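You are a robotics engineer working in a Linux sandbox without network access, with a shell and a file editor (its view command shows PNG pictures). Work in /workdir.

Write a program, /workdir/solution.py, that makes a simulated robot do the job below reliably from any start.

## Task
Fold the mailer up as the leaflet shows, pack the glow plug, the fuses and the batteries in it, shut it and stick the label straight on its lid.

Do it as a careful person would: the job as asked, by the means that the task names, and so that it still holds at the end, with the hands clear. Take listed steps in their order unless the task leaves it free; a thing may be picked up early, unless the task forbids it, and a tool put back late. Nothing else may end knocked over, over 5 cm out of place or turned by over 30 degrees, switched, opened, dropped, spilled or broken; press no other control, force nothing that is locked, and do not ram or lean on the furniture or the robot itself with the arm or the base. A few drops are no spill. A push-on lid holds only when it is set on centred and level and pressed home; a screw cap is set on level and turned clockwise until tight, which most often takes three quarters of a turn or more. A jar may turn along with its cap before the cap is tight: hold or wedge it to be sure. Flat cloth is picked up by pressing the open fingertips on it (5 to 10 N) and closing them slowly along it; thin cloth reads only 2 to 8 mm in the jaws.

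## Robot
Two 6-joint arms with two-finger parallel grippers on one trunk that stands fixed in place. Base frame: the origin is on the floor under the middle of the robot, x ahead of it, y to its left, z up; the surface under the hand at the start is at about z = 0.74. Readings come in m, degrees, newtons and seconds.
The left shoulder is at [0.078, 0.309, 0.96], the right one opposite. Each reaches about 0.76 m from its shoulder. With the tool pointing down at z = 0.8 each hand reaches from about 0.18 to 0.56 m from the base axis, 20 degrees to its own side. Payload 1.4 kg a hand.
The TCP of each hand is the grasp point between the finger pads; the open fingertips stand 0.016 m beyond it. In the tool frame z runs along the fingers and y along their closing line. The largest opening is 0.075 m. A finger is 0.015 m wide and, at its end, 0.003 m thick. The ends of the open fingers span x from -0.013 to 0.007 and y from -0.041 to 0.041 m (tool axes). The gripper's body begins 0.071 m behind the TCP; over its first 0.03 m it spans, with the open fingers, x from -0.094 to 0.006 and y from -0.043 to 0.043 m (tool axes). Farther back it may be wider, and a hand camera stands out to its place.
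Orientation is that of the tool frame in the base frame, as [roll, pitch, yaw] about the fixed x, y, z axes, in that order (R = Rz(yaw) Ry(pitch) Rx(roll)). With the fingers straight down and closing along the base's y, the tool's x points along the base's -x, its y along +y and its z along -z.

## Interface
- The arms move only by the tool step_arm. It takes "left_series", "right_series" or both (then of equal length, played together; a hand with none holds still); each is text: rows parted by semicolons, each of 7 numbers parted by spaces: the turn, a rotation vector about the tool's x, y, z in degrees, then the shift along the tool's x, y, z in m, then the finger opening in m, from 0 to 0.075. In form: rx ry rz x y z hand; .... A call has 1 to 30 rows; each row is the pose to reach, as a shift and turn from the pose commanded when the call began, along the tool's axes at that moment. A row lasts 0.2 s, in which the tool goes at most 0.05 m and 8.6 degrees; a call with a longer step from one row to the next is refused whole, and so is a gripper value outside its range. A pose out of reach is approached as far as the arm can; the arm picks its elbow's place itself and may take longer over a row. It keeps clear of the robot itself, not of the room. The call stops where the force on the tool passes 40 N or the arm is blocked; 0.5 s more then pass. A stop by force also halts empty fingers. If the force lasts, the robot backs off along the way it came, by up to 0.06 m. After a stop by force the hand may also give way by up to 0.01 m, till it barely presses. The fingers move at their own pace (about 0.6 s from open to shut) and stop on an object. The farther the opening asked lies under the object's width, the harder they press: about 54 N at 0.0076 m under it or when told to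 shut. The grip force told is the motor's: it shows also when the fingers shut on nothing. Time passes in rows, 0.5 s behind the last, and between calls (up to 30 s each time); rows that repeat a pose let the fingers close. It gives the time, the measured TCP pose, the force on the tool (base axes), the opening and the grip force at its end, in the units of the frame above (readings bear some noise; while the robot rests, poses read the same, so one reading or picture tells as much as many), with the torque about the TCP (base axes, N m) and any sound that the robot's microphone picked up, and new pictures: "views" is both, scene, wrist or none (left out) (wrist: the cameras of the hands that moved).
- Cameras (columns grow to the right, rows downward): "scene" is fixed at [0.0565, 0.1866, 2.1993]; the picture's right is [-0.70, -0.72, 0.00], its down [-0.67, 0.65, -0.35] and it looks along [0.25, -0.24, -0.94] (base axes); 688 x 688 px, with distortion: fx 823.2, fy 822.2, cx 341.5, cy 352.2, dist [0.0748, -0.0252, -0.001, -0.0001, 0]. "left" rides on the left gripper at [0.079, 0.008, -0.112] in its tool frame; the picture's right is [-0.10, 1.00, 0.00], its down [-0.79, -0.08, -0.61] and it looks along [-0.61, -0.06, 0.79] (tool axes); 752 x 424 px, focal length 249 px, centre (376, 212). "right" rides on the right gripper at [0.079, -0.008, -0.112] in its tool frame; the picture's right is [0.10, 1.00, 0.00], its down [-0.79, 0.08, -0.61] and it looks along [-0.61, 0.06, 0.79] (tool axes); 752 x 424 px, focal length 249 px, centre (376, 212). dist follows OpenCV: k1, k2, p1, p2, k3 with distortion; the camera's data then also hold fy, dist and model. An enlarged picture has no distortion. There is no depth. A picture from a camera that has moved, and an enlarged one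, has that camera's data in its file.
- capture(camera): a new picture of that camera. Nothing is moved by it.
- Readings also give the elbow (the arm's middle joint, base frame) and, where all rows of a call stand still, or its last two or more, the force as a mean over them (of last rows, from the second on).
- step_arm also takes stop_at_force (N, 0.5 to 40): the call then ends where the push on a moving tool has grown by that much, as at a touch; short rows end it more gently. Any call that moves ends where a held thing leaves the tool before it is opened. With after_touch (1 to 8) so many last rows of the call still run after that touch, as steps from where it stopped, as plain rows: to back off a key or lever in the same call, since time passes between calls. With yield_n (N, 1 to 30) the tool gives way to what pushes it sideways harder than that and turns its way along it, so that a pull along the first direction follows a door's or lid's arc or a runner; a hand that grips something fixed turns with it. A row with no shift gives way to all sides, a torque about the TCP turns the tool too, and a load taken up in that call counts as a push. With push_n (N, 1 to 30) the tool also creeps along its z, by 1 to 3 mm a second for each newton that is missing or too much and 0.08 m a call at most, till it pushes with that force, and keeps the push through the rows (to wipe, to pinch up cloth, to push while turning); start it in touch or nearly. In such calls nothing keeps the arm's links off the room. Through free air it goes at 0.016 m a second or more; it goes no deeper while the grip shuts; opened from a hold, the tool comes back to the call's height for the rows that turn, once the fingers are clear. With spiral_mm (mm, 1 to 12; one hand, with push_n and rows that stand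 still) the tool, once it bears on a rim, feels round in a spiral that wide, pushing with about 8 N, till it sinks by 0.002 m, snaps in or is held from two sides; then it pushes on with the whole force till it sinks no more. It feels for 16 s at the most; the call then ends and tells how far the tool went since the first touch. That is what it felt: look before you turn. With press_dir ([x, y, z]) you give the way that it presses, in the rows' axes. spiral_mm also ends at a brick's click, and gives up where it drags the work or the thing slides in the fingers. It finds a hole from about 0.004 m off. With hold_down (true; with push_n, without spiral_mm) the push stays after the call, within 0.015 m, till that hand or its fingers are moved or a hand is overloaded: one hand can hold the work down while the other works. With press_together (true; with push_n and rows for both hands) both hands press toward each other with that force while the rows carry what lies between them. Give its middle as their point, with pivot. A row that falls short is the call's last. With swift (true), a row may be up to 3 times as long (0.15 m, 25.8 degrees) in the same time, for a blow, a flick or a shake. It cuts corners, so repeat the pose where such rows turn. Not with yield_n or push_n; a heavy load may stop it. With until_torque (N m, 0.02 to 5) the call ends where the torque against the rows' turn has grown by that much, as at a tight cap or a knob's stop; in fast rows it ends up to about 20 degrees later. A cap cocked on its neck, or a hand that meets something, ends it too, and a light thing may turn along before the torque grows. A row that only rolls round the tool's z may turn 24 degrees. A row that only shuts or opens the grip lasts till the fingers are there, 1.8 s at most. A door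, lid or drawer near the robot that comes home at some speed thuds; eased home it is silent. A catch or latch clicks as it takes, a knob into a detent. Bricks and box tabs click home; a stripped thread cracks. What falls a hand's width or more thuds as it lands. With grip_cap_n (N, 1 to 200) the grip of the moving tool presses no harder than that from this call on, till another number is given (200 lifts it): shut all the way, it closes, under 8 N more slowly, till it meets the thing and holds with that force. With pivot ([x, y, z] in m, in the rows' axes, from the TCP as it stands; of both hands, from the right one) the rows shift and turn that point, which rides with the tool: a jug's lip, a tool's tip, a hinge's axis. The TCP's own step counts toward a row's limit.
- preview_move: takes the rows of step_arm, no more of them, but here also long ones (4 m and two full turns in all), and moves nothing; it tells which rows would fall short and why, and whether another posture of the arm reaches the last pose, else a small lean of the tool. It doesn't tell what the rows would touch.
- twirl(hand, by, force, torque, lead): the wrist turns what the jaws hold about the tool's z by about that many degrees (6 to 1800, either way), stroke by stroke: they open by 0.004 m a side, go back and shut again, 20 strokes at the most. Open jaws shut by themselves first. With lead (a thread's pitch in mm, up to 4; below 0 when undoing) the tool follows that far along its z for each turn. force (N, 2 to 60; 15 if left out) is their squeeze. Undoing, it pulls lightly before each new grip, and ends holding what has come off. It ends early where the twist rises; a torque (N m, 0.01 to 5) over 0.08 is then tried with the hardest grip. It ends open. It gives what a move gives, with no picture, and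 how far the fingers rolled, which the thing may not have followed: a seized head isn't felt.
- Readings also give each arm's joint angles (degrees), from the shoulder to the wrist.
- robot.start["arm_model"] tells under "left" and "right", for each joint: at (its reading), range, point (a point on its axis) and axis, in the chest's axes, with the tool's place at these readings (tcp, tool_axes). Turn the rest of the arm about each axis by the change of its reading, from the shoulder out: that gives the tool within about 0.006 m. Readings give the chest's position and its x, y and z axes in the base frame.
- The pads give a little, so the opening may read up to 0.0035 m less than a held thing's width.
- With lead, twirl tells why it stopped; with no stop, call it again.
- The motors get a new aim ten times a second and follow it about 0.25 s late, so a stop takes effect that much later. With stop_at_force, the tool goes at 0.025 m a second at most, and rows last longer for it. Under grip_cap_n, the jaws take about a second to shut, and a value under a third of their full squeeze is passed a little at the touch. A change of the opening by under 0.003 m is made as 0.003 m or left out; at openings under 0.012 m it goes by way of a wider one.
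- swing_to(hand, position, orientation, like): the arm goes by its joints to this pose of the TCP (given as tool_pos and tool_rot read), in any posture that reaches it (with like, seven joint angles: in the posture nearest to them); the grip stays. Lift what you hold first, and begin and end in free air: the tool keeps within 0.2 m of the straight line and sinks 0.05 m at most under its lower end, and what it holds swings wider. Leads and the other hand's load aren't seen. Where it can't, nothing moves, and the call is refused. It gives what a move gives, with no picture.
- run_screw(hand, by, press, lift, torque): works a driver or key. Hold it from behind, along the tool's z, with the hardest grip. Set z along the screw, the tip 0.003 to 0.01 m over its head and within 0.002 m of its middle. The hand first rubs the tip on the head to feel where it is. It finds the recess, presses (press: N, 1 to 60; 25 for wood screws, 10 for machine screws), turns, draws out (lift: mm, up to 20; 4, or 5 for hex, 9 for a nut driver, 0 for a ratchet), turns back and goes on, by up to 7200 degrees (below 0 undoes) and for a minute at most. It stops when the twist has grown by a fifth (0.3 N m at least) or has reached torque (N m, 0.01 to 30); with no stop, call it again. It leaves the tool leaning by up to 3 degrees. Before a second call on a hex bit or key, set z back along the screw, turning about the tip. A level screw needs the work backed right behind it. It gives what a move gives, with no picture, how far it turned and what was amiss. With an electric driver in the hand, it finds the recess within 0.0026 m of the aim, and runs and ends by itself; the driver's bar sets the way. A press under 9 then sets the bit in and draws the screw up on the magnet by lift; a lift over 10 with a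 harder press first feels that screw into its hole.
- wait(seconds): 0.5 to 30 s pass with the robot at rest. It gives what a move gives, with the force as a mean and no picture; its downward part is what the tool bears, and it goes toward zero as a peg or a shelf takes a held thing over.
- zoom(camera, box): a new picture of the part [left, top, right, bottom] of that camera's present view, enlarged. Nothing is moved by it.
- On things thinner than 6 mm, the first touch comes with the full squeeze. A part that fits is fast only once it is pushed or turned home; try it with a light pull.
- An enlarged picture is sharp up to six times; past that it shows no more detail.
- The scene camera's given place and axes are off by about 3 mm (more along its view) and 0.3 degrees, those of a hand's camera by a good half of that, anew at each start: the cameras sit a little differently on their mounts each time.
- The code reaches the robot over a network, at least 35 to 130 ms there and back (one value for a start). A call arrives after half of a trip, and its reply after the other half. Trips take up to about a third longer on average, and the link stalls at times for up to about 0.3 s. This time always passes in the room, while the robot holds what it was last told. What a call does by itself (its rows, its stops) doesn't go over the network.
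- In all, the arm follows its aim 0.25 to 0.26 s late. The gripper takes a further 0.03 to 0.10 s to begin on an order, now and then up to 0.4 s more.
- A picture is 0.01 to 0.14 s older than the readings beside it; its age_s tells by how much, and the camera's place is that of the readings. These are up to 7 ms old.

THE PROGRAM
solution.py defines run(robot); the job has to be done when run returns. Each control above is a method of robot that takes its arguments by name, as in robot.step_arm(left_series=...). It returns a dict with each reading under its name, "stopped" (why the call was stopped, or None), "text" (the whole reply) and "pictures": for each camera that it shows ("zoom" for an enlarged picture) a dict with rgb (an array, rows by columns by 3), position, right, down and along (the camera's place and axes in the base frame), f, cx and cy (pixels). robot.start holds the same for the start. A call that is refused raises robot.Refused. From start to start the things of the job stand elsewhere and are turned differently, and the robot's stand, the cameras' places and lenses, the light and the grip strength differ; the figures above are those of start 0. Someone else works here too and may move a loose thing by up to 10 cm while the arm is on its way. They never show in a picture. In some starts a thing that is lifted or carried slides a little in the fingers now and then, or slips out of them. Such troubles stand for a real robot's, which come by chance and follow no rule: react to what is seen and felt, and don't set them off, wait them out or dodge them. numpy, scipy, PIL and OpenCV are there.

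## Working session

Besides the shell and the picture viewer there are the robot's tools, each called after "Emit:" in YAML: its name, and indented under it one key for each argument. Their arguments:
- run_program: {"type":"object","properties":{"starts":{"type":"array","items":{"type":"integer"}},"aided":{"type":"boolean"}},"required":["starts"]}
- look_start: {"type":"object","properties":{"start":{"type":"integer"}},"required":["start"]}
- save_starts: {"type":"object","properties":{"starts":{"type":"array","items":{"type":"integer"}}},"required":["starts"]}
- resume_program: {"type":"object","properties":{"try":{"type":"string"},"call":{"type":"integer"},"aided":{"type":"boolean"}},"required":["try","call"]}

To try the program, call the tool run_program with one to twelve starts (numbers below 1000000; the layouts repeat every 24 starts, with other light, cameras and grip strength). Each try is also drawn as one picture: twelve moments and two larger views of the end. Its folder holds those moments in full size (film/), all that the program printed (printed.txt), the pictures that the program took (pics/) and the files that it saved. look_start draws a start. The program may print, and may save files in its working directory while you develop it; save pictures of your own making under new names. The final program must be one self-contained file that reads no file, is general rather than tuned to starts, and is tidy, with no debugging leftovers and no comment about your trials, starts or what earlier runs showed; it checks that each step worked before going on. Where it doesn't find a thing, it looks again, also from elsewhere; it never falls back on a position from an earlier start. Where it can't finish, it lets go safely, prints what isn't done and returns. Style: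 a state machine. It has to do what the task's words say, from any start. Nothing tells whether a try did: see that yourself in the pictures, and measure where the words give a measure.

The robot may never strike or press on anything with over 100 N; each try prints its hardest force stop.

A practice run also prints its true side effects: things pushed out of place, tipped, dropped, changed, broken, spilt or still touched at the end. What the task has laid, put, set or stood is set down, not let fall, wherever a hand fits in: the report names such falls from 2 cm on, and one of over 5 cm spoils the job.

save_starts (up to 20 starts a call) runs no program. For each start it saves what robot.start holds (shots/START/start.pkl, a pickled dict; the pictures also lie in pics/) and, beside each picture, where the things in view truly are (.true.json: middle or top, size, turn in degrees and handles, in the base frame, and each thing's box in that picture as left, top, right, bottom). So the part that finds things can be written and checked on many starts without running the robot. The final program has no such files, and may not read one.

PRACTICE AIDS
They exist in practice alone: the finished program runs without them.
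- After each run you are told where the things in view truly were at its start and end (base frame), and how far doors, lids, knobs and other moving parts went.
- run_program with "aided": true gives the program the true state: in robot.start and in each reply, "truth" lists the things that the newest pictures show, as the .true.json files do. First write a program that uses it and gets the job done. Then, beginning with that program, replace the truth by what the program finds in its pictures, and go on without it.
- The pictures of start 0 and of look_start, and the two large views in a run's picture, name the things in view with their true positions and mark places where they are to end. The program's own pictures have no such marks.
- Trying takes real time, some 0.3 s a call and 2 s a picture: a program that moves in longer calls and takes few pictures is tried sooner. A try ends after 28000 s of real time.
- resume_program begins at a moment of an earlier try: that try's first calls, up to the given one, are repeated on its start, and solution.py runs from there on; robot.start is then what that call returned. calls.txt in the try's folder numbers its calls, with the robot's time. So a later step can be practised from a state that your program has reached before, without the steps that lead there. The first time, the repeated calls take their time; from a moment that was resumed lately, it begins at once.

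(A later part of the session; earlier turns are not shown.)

```bash
cd /workdir && for d in runs/099_* runs/100_*; do sed -E 's/ (R|L)(F|B|ou|to|in|wi)=[0-9()-]+//g; s/ (fr|ba)=[0-9]+//g; s/  */ /g' $d/log.txt | grep -v PRINT | cut -c1-170; done
```

```text
1345.8 resumed (94, 13430) take_stock993
1350.6 see83 lr ok 438/64 d0,-0,0
1356.8 landed r [ 18.7 55. 192. ] aim [ 15.6 57.8 195.5] F [-3.7 5.8 2.9] w 50.2 | fl=59 @429,8,-86 t0
1356.8 !card -1 row 7 r:flap 17
1361.2 over r [ 18. -25.7 83.5] aim [ 15.6 -29.9 79.4] F [-0.1 0.7 2.7] w 39.4 | li=61 fl=115 @438,10,-86 t0
1368.1 see84 lr ok 402/30 d5,2,-2 li=50(48) fl=57(58)
1368.1 -- shut_lid > done | li=50(48) @437,2,-89 @434,8,-88 t0 c1010
1201.3 resumed (95, 11990) take_stock834
1206.9 see73 lr ok 421/64 d0,0,0
1213.1 landed r [ 17.3 53.6 192.7] aim [ 15.6 55.9 194.9] F [-3.3 5.5 1.8] w 50.4 | fl=60 @426,4,-86 t0
1213.1 !card -1 row 7 r:flap 17
1217.4 over r [ 18.1 -27.9 79.3] aim [ 15.6 -30. 79.4] F [ 0.4 -1.1 3.6] w 39.6 | li=65 fl=113 @431,4,-86 t0
1224.5 see74 lr ok 258/82 d3,-1,-1 li=90(48) fl=90(57)
1224.5 -- shut_lid > done | li=90(48) fl=90(57) @428,-1,-89 @427,3,-87 t0 c855
```

```bash
cd /workdir; ls; ls dev src; wc -l src/*; diff -r src /tmp/src_094
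```

```text
dev
old
pics
runs
shots
solution.py
src
start0
dev:
a.png
an3.py
an4.py
an6.py
b.png
b.sh
cal.pkl
chk.py
dry.py
dryall.sh
dryr.py
drysum.sh
e1.py
e2.py
e3.py
e4.py
e5.py
e6.py
e7.py
e8.py
e9.py
ed.py
k.py
ld.py
lg.sh
lga.sh
lgb.sh
lib.py
m0.png
m1.png
m2.png
m3.png
mk.py
mont.py
ob.py
ob2.py
off.py
ov.sh
over.py
r1.py
rect.py
replay.py
rmap.py
rolls.sh
rv.sh
sheet.py
t1.py
t10.py
t11.py
t12.py
t13.py
t14.py
t15.py
t16.py
t17.py
t18.py
t19.py
t2.py
t20.py
t21.py
t22.py
t23.py
t24.py
t25.py
t26.py
t27.py
t28.py
t29.py
t3.py
t30.py
t31.py
t32.py
t33.py
t34.py
t35.py
t36.py
t37.py
t38.py
t39.py
t4.py
t40.py
t41.py
t42.py
t5.py
t6.py
t7.py
t8.py
t9.py
v.sh
vis.py
vt.py
w.sh
warn.py
x1.py
x10.py
x11.py
x12.py
x13.py
x14.py
x15.py
x16.py
x17.py
x18.py
x19.py
x2.py
x20.py
x3.py
x4.py
x5.py
x6.py
x7.py
x8.py
x9.py

src:
00_geom.py
10_arm.py
20_model.py
30_vision.py
35_things.py
38_moves.py
40_skills.py
45_goods.py
50_plan.py
60_job.py
   122 src/00_geom.py
   303 src/10_arm.py
    99 src/20_model.py
   321 src/30_vision.py
   131 src/35_things.py
   388 src/38_moves.py
   586 src/40_skills.py
   246 src/45_goods.py
   150 src/50_plan.py
   332 src/60_job.py
  2678 total
diff -r src/10_arm.py /tmp/src_094/10_arm.py
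24,29d23
< def hand_parts(opening):
<     """Points on each of the convex parts that the gripper is made of."""
<     fingers = [finger_points(opening)[side::2] for side in (0, 1)]
<     return [BODY_POINTS * [1, 0.8, 1]] + [part for finger in fingers for part in (finger[:160], finger[150:])]
< 
< 
31d24
< BODY_POINTS = np.array([(x, y, z) for x in np.linspace(-95, 5, 8) for y in np.linspace(-46, 46, 7) for z in (-87, -106)])
33c26,27
<     SHUT_FINGERS[::7], BODY_POINTS,
---
>     SHUT_FINGERS[::7],
>     [(x, y, z) for x in np.linspace(-95, 5, 8) for y in np.linspace(-46, 46, 7) for z in (-87, -106)],      # body
302c296
<         return Picture(self.take(self.robot.capture(camera=camera))['pictures'][camera], camera, self.arms.get(camera))
---
>         return Picture(self.take(self.robot.capture(camera=camera))['pictures'][camera], camera)
diff -r src/30_vision.py /tmp/src_094/30_vision.py
7c7
<     def __init__(self, data, camera, arm):
---
>     def __init__(self, data, camera):
22,26d21
<         self.own_hand = np.zeros_like(self.light)       # where the hand that carries the camera hides the view
<         for part in hand_parts(arm.width) if arm else ():
<             corners = self.pixels(apply(arm.reading, part), self.pose).round().astype(np.int32)
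<             cv2.fillConvexPoly(self.own_hand, cv2.convexHull(corners), 1)
<         self.own_hand = cv2.dilate(self.own_hand, np.ones((7, 7)))
91,92c86
<     own_hand = picture.sample(picture.own_hand, line) > 0.5
<     peak = (middle >= before) & (middle > after) & (middle > 0.12) & ~own_hand[:, 3:-3]
---
>     peak = (middle >= before) & (middle > after) & (middle > 0.12)
94c88
<     hidden = (own_hand | (light < picture.dark) & ~card)[:, abs(s) < 4].any(1)
---
>     hidden = ((light < picture.dark) & ~card)[:, abs(s) < 4].any(1)
diff -r src/38_moves.py /tmp/src_094/38_moves.py
194c194
<     spot = apply(panel_frames(angles)[panel], (sign * 15, 227.3 + 30 * way, -HALF))
---
>     spot = apply(panel_frames(angles)[panel], (sign * 15, 224.3 + 30 * way, -HALF))
diff -r src/40_skills.py /tmp/src_094/40_skills.py
7d6
< FLAP_STOP = 116     # at this angle the flap meets the folded wings
126c125
<         self.go(*[(arm, pose([300, arm.side * (305 + max(arm.side * y)), 190], attitude(165 * arm.side, (150 * arm.side, 12)))) for arm in arms])
---
>         self.go(*[(arm, pose([300, arm.side * (305 + max(arm.side * y)), 190], attitude(130 * arm.side, (150 * arm.side, 12)))) for arm in arms])
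447c446
<         """The path through stages of lid angle, flap angle, the hand's lean, its opening, and its push along the lid and down."""
---
>         """The path through stages of lid angle, flap angle, the hand's lean, its opening and its downward push."""
449c448
<         for lid, flap, lean, opening, along, down in between(stages):
---
>         for lid, flap, lean, opening, push in between(stages):
451c450
<             path.grip(opening).to(self.at(T), self.way([0, sin(lid), -cos(lid)]) * along - UP * down)
---
>             path.grip(opening).to(self.at(T), -UP * push)
456c455
<         self.approach(0, (arm, shifted(on_corner(self.angles, sign, 10, 50, 'flap'), UP * 30)))
---
>         self.approach(0, (arm, shifted(on_corner(self.angles, sign, 10, 46, 'flap'), UP * 30)))
458,459c457,458
<         T = self.at(on_corner(self.angles, sign, 10, 50, 'flap'))
<         self.rig.play(Path(arm).grip(50).to(shifted(T, UP * 15), rows=3))
---
>         T = self.at(on_corner(self.angles, sign, 10, 46, 'flap'))
>         self.rig.play(Path(arm).grip(46).to(shifted(T, UP * 15), rows=3))
463,466c462,464
<         low = 69, FLAP_STOP, 38, 39, 3.5, 1
<         self.rig.play(self.astride(arm, sign, 'flap', (lid, flap, 10, 50, 1, 0), (max(lid, 5), flap + 15, 10, 50, 5, 0), (max(lid, 8), 95, 8, 50, 6, 0),
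<                                    (max(lid, 14), FLAP_STOP, 3, 44, 7, 0), (max(lid, 24), FLAP_STOP, 0, 39, 7, 0), (45, FLAP_STOP, 15, 39, 5, 1), low),
<                       grip_cap_n=15)
---
>         self.rig.play(self.astride(arm, sign, 'flap', (lid, flap, 10, 46, 1), (max(lid, 5), flap + 15, 10, 46, 5), (max(lid, 8), 95, 8, 46, 5),
>                                    (max(lid, 14), 118, 3, 44, 5), (max(lid, 24), 120, 0, 36, 5), (max(lid, 30), 132, 5, 26, 3), (45, 132, 20, 26, 2.5),
>                                    (72, 130, 45, 26, 2)), grip_cap_n=15)
471c469
<         self.rig.play(self.astride(arm, sign, 'lid', low, (76, 100, 18, 44, 0, 3), (80, 95, 15, 58, 0, 4), (91, 90, 15, 58, 0, 14)).dwell(3), grip_cap_n=200)
---
>         self.rig.play(self.astride(arm, sign, 'lid', (72, 130, 45, 26, 2), (76, 100, 18, 36, 3), (80, 95, 15, 56, 4), (91, 90, 15, 56, 14)).dwell(3), grip_cap_n=200)
diff -r src/60_job.py /tmp/src_094/60_job.py
73c73
<         pictures = {name: Picture(data, name, self.rig.arms.get(name)) for name, data in self.rig.robot.start['pictures'].items()}
---
>         pictures = {name: Picture(data, name) for name, data in self.rig.robot.start['pictures'].items()}
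```

```bash
cd /workdir; cat src/38_moves.py | sed -n 150,260p; sed -n 1,135p src/40_skills.py
```

```text
            R = leaning(np.interp(angle, [0, 150], [5, 25]), np.interp(angle, [0, 150], [20, 10]), sign)
            return on_face(ear, bent, (sign * 122, -84), R)
        R = leaning(np.interp(angle, [15, 85, 150], [0, 38, 45]), np.interp(angle, [70, 150], [45, 12]), sign)
        return on_face(ear, bent, (sign * 119, 80), R)

    return Bend(angles, ear, ear, place, 1.8, 0.8)


def wing_bend(angles, wing):
    sign = AWAY[wing][0]

    def place(bent):
        angle = bent[wing]
        bent['lid'] += np.interp(angle, [40, 110, 150], [2, 0, -13]) * min(1, (angle - angles[wing]) / ELASTIC)
        return on_face(wing, bent, (sign * 118, 174), leaning(np.interp(angle, [15, 85, 155], [0, 35, 48]), 50, sign))

    bend = Bend(angles, wing, wing, place, 1.8, 0.8)
    bend.marks = (45, 75, 100, 125)
    return bend


def on_base(sign):
    return standing(leaning(32, 12, sign), sign * 35, -2, CARD)


def over_wall(sign):
    """Fingertips on the base, from a hand that reaches over a double wall."""
    return standing(leaning(27, 15, sign), sign * 28, -6, CARD)


def on_wall(sign):
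    return standing(leaning(28, 35, sign), sign * 89, -12, WALL)


def on_front(angles, camera, x, lean):
    """Fingers astride the front wall."""
    R = attitude(camera, (camera, lean), (-90, np.clip(90 - angles['front'], 0, 24)))
    return pose(apply(panel_frames(angles)['front'], [x * cos(camera), -88, 0]), R)


def on_corner(angles, sign, lean, opening, panel):
    """Fingers astride the flap's crease, with the front one on the flap or the back one on the lid."""
    R = attitude(90 - 90 * sign, (90 - 90 * sign, 18), (-90, lean))
    way = 1 if panel == 'flap' else -1
    spot = apply(panel_frames(angles)[panel], (sign * 15, 227.3 + 30 * way, -HALF))
    return pose(spot + R[:, 1] * np.sign(R[1, 1]) * way * opening / 2 - R[:, 2] * 2, R)


def on_flap(angles, sign):
    """Fingers that take the flap by its faces."""
    R = attitude(90 - 90 * sign, (90 - 90 * sign, 20), (-90, angles['back'] + angles['lid'] + angles['flap'] - 90))
    return pose(apply(panel_frames(angles)['flap'], (sign * 25, 236, 0)), R)


def between(stages, step=12):
    """Rows of numbers that lead from each stage to the next, without the first."""
    stages = np.array(stages, float)
    return [a + t * (b - a) for a, b in zip(stages, stages[1:])
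            for t in np.linspace(0, 1, int(abs(b - a).max() / step) + 2)[1:]]


def ear_spots(angles, sign, reach=35):
    """Spots on the slanting top edges of the front and the back ear at one side, this far from their creases."""
    frames, side = panel_frames(angles), SIDES[sign]
    x, y = sign * (90 + reach), np.interp(reach, [28, 52.5], [111, 97])
    return np.array([apply(frames[side + ' front ear'], (x, -y, 0)), apply(frames[side + ' back ear'], (x, y, 0))])


def on_ears(angles, sign, reach=35):
    """Open fingers that lie across these spots: their pose and opening."""
    front, back = ear_spots(angles, sign, reach)
    R = attitude(90 + 90 * sign, (90 - 90 * sign, 50))
    return pose((front + back) / 2 + R @ [14, 0, 8], R), back[1] - front[1] - 9


def double_wall(sign):
    """The angles of a side that is rolled in."""
    return {SIDES[sign] + part: angle for part, angle in ((' outer', 90), (' top', 88), (' inner', 92), (' front ear', 90), (' back ear', 90))}


class Roll(Bend):
    """Raises a side wall and rolls its inner wall down: first with one finger, then between the two.

    Its angle is the outer wall's up to 90, and goes on with the turn of the inner wall.
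    """

    def __init__(self, angles, side):
        super().__init__(angles, side + ' outer', side + ' inner', None, 1.7, 1.0)
        self.top, self.sign = side + ' top', AWAY[self.panel][0]
        turned = angles[self.top] + angles[self.panel]
        self.begun = 105 + turned if turned > 65 else 0      # the angle to which an earlier roll has left it

    def angles(self, angle):
        turned = max(self.rest[self.top] + self.rest[self.panel] + 15 * self.load(angle), angle - 90)
        top = min(turned * 0.72, 105)
        return {**self.rest, self.crease: min(angle, 90), self.top: top, self.panel: turned - top}

    def grasp(self, angle):
        """The hand's pose and opening."""
        if angle < self.begun:
            T, opening = self.grasp(self.begun)
            frames = [panel_frames(self.angles(stage))[self.crease] for stage in (angle, self.begun)]
            return frames[0] @ inv(frames[1]) @ T, opening
        lean = np.interp(angle, [90, 180, 240], [30, 13, -7])
        R = leaning(31, lean, self.sign)
        outward = R[:, 1] * np.sign(R[0, 1]) * self.sign
        upper = on_edge(self.panel, self.angles(angle), 0, R, np.interp(angle, [220, 250], [36, 10]))
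        upper = shifted(upper, -outward * np.interp(angle, [150, 225], [0, 3]))
        wall = 93.2 + HALF + np.interp(angle, [135, 190, 245], [30, 16, 4])
        opening = 72 if angle < 135 else np.clip((wall - self.sign * upper[0, 3]) / cos(lean), 14, 72)
        return shifted(upper, outward * opening / 2), opening


# ---------------------------------------------------------------- skills

HOLD = 22       # the force with which a hand holds the mailer down
CLAMPED = 81    # at this angle of the front and the back wall, their ears still clear a side that is not yet raised
FLAP_STOP = 116     # at this angle the flap meets the folded wings
DRAG = 10       # that with which a fingertip bears on what it drags


def shelf_distance(X):
    """How near points come to the shelf that the robot's arms stand on."""
    return np.max([X[:, 0] - 155, abs(X[:, 1]) - 425, X[:, 2] - 170], 0).min()


def apart(X, Y):
    return cKDTree(X).query(Y)[0].min()


def longest(tracks):
    """Of hands, each with a track, the first with the longest one."""
    arm, track = max(tracks, key=lambda entry: len(entry[1]))
    if len(track) < 2:
        raise Trouble('the mailer is out of reach')
    return arm, track


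class Worker:
    """The movements that the job is made of. Poses are given in the mailer's frame."""

    def __init__(self, robot):
        self.rig = Rig(robot)
        self.left, self.right = self.rig.arms['left'], self.rig.arms['right']
        self.hand = {1: self.right, -1: self.left}
        self.mailer = Tracker(self.rig)
        self.angles = self.mailer.angles
        self.cartons, self.label = goods(), Label()
        self.things = self.cartons + [self.label]
        self.tabs = Counter()               # by a side's sign: how many of its two tabs have clicked home
        self.front_enough = 70              # the angle that the front wall has to keep
        self.wings_enough = 86              # from this angle on, a wing is expected to slip inside its wall
        self.near, self.far = 348, 625      # from where to where ahead of the robot the table is known to be free

    def at(self, T):
        return self.mailer.M @ T

    def way(self, v):
        return self.mailer.M[:3, :3] @ v

    def where(self, arm):
        return inv(self.mailer.M) @ arm.true_pose()

    @staticmethod
    def up(arm, height):
        """The path on which a hand eases off and rises to a height."""
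        path = Path(arm).by(NO_FORCE, rows=1 + int(np.linalg.norm(arm.force) > 8))
        rise = height - path.pose[2, 3]
        return path.by(UP * rise, within=np.inf) if rise > 3 else path

    def room(self, X, but=None):
        """How near points come to the robot's own shelf or the things on the table."""
        things = [thing.distance(X).min() for thing in self.things if thing.T is not None and thing is not but]
        return min([shelf_distance(X)] + things)

    def clearance(self, arm, poses, shape=None, but=None):
        """How near a hand in these poses comes to the mailer or to anything else."""
        X = np.vstack([arm.body(T, shape) for T in poses])
        return min(self.room(X, but), card_distance(self.angles, apply(inv(self.mailer.M), X)))

    def other(self, arm):
        return self.left if arm is self.right else self.right

    def nearest_first(self):
        return (self.left, self.right) if self.mailer.M[1, 3] > 0 else (self.right, self.left)

    def route(self, arm, T, height=80, alone=True):
        """A path that rises to a height and goes on to a pose of the base frame, by a detour where it must."""
        other = self.other(arm).body(self.other(arm).true_pose())

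        def room(poses):
            hands = [apart(arm.body(step), other) - 14 for step in poses if alone]
            return min([self.clearance(arm, poses)] + hands)

        start = self.up(arm, height).pose
        enough = min(22, room([start, T]) - 3)
        detours = [np.zeros(3), UP * 70, self.way([0, -110, 0]), np.array([-70, 0, 30]), np.array([-110, 0, 90]), np.array([0, 90 * arm.side, 20])]
        ways = [(shifted(start, a), shifted(T, b)) for a in detours for b in detours]
        paths = []
        for A, B in sorted(ways, key=lambda w: gap(start, w[0])[0] + gap(*w)[0] + gap(w[1], T)[0]):
            path = self.up(arm, height).grip(0)
            first = len(path.rows) - 1
            if all(max(gap(start, step)) <= 1 or arm.posture(step) is not None for step in (A, B, T)):
                for step in (A, B, T):
                    if max(gap(path.pose, step)) > 1.5:
                        path.swing(step)
                paths.append((room([arm.forward(row[0]) for row in path.rows[first:]]), path))
                if paths[-1][0] >= enough:
                    break
        if not paths:
            raise Trouble('the %s hand cannot reach its place' % arm.name)
        return max(paths, key=lambda entry: entry[0])[1]

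    def go(self, *goals, height=80, **options):
        """Takes hands to poses of the base frame. One waits for the other as long as it takes to keep them apart."""
        paths = [self.route(arm, T, height, len(goals) == 1) for arm, T in goals]
        if len(paths) == 2:
            tracks = [[path.arm.body(path.arm.forward(row[0])) for row in path.rows] for path in paths]

            def merit(delay):
                n = max(map(len, tracks)) + abs(delay)
                rows = [np.clip(np.arange(n) - max(0, way * delay), 0, len(track) - 1) for track, way in zip(tracks, (1, -1))]
                return min(45, *[apart(tracks[0][i], tracks[1][j]) for i, j in zip(*rows)]) - abs(delay) / 10

            delay = max((0, 4, -4, 9, -9, len(tracks[1]), -len(tracks[0])), key=merit)
            paths[delay < 0].rows[:0] = paths[delay < 0].rows[:1] * abs(delay)
        self.rig.play(*paths, **options)
        self.rig.rest()
        for arm, T in goals:
            if arm.slack or gap(arm.true_pose(), T)[0] > 12:
                LOG('RESYNC', arm.name, arm.slack, (arm.true_pose() - T)[:3, 3])
                self.rig.swing_to(arm, arm.aim - arm.offset)

    def park(self, *arms, beyond=()):
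        """Takes hands out to their own sides, beyond the mailer and these poses, from where their cameras overlook it."""
        y = np.clip([T[1, 3] for T in (self.mailer.M, *beyond)], -130, 160)
        self.go(*[(arm, pose([300, arm.side * (305 + max(arm.side * y)), 190], attitude(165 * arm.side, (150 * arm.side, 12)))) for arm in arms])

    def look(self):
        """Checks the mailer's place and creases with the hands' cameras."""
        if not self.mailer.observe(*map(self.rig.picture, HANDS)):
            raise Trouble('the mailer is not to be seen')

    def review(self, *creases):
        """Looks at the whole mailer from both sides, with an open mind about these creases."""
        self.park(self.left, self.right)
```

```bash
cd /workdir; sed -n 135,250p src/40_skills.py; sed -n 415,475p src/40_skills.py; cat dev/x20.py
```

```text
        self.park(self.left, self.right)
        self.mailer.expect({name: self.angles[name] for name in creases}, UNSURE)
        self.look()

    def approach(self, height, *goals, **options):
        """Takes hands to this height above their places and looks; again if the mailer has been moved."""
        for _ in range(3):
            before = self.mailer.M
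            self.go(*[(arm, self.at(raised(T, height))) for arm, T in goals], height=max(height, 80), **options)
            self.look()
            if max(gap(before, self.mailer.M)) < 15:
                return
        raise Trouble('the mailer does not lie still')

    def hold(self, arm, T, force, against=NO_FORCE):
        """A hand comes down on the card and presses."""
        T = self.at(T)
        against = self.way(against)
        path = Path(arm).grip(0).to(shifted(T, UP * 12), rows=3).dwell().to(T, -UP * 2, rows=2).dwell()
        self.rig.play(path.to(T, (against - UP * force) / 2, rows=2))
        if abs(arm.true_pose()[2, 3] - T[2, 3]) > 14:
            raise Trouble('the %s hand did not come down on the card' % arm.name)
        excess = np.clip(arm.felt[2] - force / 2, -4, 10)
        self.rig.play(Path(arm).to(T, against - UP * (force - excess), rows=2))
        REP('hold', arm)

    def pinch(self, arm, T, depth=45, force=30):
        """Takes a panel between the fingers."""
        self.rig.play(Path(arm).grip(30).to(self.at(shifted(T, -T[:3, 2] * depth)), rows=2).to(self.at(T), step=15))
        self.rig.settle(arm, self.at(T), 2.5)
        self.rig.play(Path(arm).grip(0).dwell(3), grip_cap_n=force)
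        REP('pinched', arm)
        if arm.width < 1:
            raise Trouble('the fingers missed the card')

    def unpinch(self, arm):
        path = Path(arm).to(arm.true_pose(), rows=2).grip(30).dwell(3)
        self.rig.play(path.by(-path.pose[:3, 2] * 60), grip_cap_n=200)

    def clamp(self, arm, sign):
        """Takes hold of the front and the back wall by the ears at one side, and draws them nearly upright."""
        bias = 1
        for _ in range(6):
            walls = np.array([self.angles[name] for name in WALLS])
            reach = next((r for r in range(35, 45) if on_ears(self.angles, sign, r)[1] < OPEN), 45)
            path = Path(arm)
            for t in np.r_[0, 0, np.linspace(0, 1, 9)]:
                T, opening = on_ears({**self.angles, **dict(zip(WALLS, walls + t * (CLAMPED + 2 - walls)))}, sign, reach)
                above = not path.rows
                path.grip(opening).to(self.at(shifted(T, [0, bias, 10 * above])), -UP * min(18, 2 * len(path.rows)), rows=1 + 2 * above)
            self.rig.play(path.dwell())
            self.mailer.expect(dict.fromkeys(WALLS, CLAMPED), UNSURE)
            self.look()
            REP('clamped r%d est %.1f %.1f' % (reach, self.angles['front'], self.angles['back']), arm)
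            front, back = (self.angles[name] for name in WALLS)
            if reach < 39 and abs(front - back) < 7 and abs(front + back - 2 * CLAMPED) < 14:
                return
            bias += np.clip(0.25 * (front - back), -2.5, 2.5) * (reach < 39)
            self.rig.play(self.up(arm, 80))
            self.mailer.expect({name: min(self.angles[name], 76) for name in WALLS}, 6)
            self.look()
        raise Trouble('the front and the back wall do not come upright')

    def set_walls(self, move, goal):
        """The holding hand takes the front and the back wall from where they were last seen to this angle."""
        holder, wanted = self.hand[-move.sign], dict.fromkeys(WALLS, goal)
        if move.holding == 'pinch':
            self.rig.play(Path(holder).by(NO_FORCE, force=self.way([0, goal - 90, -16]), rows=2))
            return
        now, then = (ear_spots(angles, -move.sign) for angles in (self.angles, {**self.angles, **wanted}))
        spans = [(back - front)[1:] for front, back in (now, then)]
        R = turn(np.array([np.clip(bearing(spans[1]) - bearing(spans[0]), -6, 6), 0, 0]))
        T = self.at(pose(then.mean(0) - R @ now.mean(0), R) @ inv(self.mailer.M) @ holder.forward(holder.aim))
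        change = np.linalg.norm(spans[1]) - np.linalg.norm(spans[0])
        LOG('   set_walls roll %.1f change %.1f' % (bearing(spans[1]) - bearing(spans[0]), change))
        opening = max(holder.opening + change * (abs(change) > 1.5), 13)
        self.rig.play(Path(holder).grip(opening).to(T, holder.force, rows=3).dwell())
        self.mailer.expect(wanted, 5)

    def withdraw(self, height, *arms):
        self.rig.play(*[self.up(arm, height) for arm in arms])
        self.look()

    def touch(self, move):
        """One hand holds the mailer, and the other comes against the card where the bend begins."""
        arm, holder, bend = self.hand[move.sign], self.hand[-move.sign], move.bend
        touch, aside = bend.pose(bend.start), bend.aside(bend.start)
        above, beside = move.above, move.beside
        if move.holding == 'pinch':
            self.park(arm)
            self.approach(90, (holder, move.held))
            self.pinch(holder, move.held)
            self.rig.play(Path(holder).to(holder.true_pose(), -UP * 16, rows=2))
            self.approach(80, (arm, above))
        elif move.holding == 'clamp':
            self.approach(90, (holder, move.held), (arm, above))
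            self.clamp(holder, -move.sign)
        else:
            self.approach(80, (holder, move.held), (arm, above))
            self.hold(holder, move.held, np.clip(4.5 * bend.push, 19, HOLD), aside * min(6, 2 + bend.inward))
        self.mailer.expect({name: self.angles[name] for name in bend.outcome(bend.start)}, 5)
        self.mailer.expect({bend.crease: bend.start}, UNSURE)
        height = touch[2, 3] - standing(touch[:3, :3], 0, 0, 0, bend.opening(bend.start))[2, 3]
        down = -UP * np.interp(height, [0, 3], [3.5 if isinstance(bend, Lift) else 1, 0])
        path = Path(arm).grip(bend.opening(bend.start)).to(self.at(above)).to(self.at(blend(above, beside, 0.75))).to(self.at(beside), down, rows=2)
        self.rig.play(path.to(self.at(touch), down - self.way(aside) * bend.inward, rows=3).dwell())
        error = self.where(arm)[:3, 3] - touch[:3, 3]
        LOG('touch', bend.crease, error, 'F', self.mailer.M[:3, :3].T @ arm.felt)
        if isinstance(bend, Lift):
            bend.shift = np.clip(error, -6, 6)
        elif np.linalg.norm(error) > 15:
            raise Trouble('the fingers did not get behind the ' + bend.panel)

    def follow(self, arm, bend, start, goal):
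        path = Path(arm)
        for angle in np.linspace(start, goal, int((goal - start) / 11) + 2)[1:]:
        T = pose([sign * 88, 0, 20], leaning(31, 0, sign))
        self.approach(85, (arm, T))
        self.rig.play(Path(arm).grip(36).dwell(3).to(self.at(T), step=15))
        self.lock(arm, sign)
        self.withdraw(90, arm)

    def crease_flap(self, arm, holder, sign):
        """Takes the flap between the fingers and turns it over as far as the wrist allows."""
        def grasp(lid, flap):
            return self.at(on_flap({**self.angles, 'lid': lid, 'flap': flap}, sign))

        def through(*stages):
            path = Path(arm)
            for lid, flap in between(stages):
                path.to(grasp(lid, flap))
            return path

        T = on_flap(self.angles, sign)
        self.approach(80, (arm, shifted(T, -T[:3, 2] * 55)), (holder, on_wall(-sign)))
        self.hold(holder, on_wall(-sign), 20)
        start = self.angles['lid'], self.angles['flap']
        self.pinch(arm, on_flap(self.angles, sign), 52)
        far = next(flap for flap in range(104, 60, -2) if arm.solve(grasp(-14, flap + 4), arm.aim)[1] < 1)
        self.rig.play(through(start, (-14, far)).dwell(2))
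        REP('turned %d' % far, arm)
        self.rig.wait(2)
        self.rig.play(through((-14, far), (0, KEPT * far)))
        self.unpinch(arm)
        self.mailer.expect({'flap': KEPT * far, 'lid': 0}, UNSURE)
        self.withdraw(90, holder)

    def astride(self, arm, sign, panel, *stages):
        """The path through stages of lid angle, flap angle, the hand's lean, its opening, and its push along the lid and down."""
        path = Path(arm)
        for lid, flap, lean, opening, along, down in between(stages):
            T = on_corner({**self.angles, 'lid': lid, 'flap': flap}, sign, lean, opening, panel)
            path.grip(opening).to(self.at(T), self.way([0, sin(lid), -cos(lid)]) * along - UP * down)
        return path

    def tuck(self, arm, sign):
        """Pinches the corner of lid and flap, and brings it down so that the flap goes in behind the front wall."""
        self.approach(0, (arm, shifted(on_corner(self.angles, sign, 10, 50, 'flap'), UP * 30)))
        lid, flap = self.angles['lid'], self.angles['flap']
        T = self.at(on_corner(self.angles, sign, 10, 50, 'flap'))
        self.rig.play(Path(arm).grip(50).to(shifted(T, UP * 15), rows=3))
        self.rig.settle(arm, shifted(T, UP * 15), 2)
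        self.rig.play(Path(arm).to(T, -UP, rows=2))
        REP('landed', arm)
        low = 69, FLAP_STOP, 38, 39, 3.5, 1
        self.rig.play(self.astride(arm, sign, 'flap', (lid, flap, 10, 50, 1, 0), (max(lid, 5), flap + 15, 10, 50, 5, 0), (max(lid, 8), 95, 8, 50, 6, 0),
                                   (max(lid, 14), FLAP_STOP, 3, 44, 7, 0), (max(lid, 24), FLAP_STOP, 0, 39, 7, 0), (45, FLAP_STOP, 15, 39, 5, 1), low),
                      grip_cap_n=15)
        REP('over', arm)
        if gap(arm.true_pose(), arm.forward(arm.aim))[0] > 25:
            self.wings_enough = max(self.wings_enough, min(self.angles[side + ' wing'] for side in SIDES.values()) + 3)
            raise Trouble('a wing does not go in')
        self.rig.play(self.astride(arm, sign, 'lid', low, (76, 100, 18, 44, 0, 3), (80, 95, 15, 58, 0, 4), (91, 90, 15, 58, 0, 14)).dwell(3), grip_cap_n=200)
        self.rig.play(self.up(arm, 140))
        self.mailer.expect({'lid': 88, 'flap': 90}, UNSURE)
        self.look()

_step=Job.step
def step(self,state):
    n=DEV.n;t=time.time();A=dict(self.angles);new=_step(self,state)
    if DEV.n>n or getattr(DEV,'dry',0) and state!='take_stock' and time.time()-t>1:
        DEV.states=getattr(DEV,'states',0)+1;M=self.mailer.M;T=true_angles()
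        LOG('--',state,*(['>',new] if new!='take_stock' else []),'|',*['%s=%.0f%s'%(short(k),v,'(%.0f)'%T[k] if k in T else '') for k,v in self.angles.items() if abs(v-A[k])>3 or abs(v-T.get(k,v))>6],'@%.0f,%.0f,%.0f'%(M[0,3],M[1,3],bearing(M[:3,0])),*([true_place()] if T else []),'c%d'%(DEV.n+DEV.snap))
        if not getattr(DEV,'dry',0):
            if DEV.snap: SNAP(230)
            SAVE('%s%d'%(new,DEV.n))
    return 'done' if new in DEV.stop else new
Job.step=step;DEV.stop=();DEV.snap=True
def experiment(robot):
    w,name=begin(robot,Job)
    if name: Job.survey=lambda self:name.rstrip('0123456789').replace('done','take_stock')
    w.run()
_astride=Worker.astride
def astride(self,*a):
    p=_astride(self,*a)
    if getattr(DEV,"tracing",0): DEV.trace=(0,1)
    return p
Worker.astride=astride
_shut=Job.shut_lid
def shut_lid(self):
    _shut(self);return 'done'
Job.shut_lid=shut_lid
```

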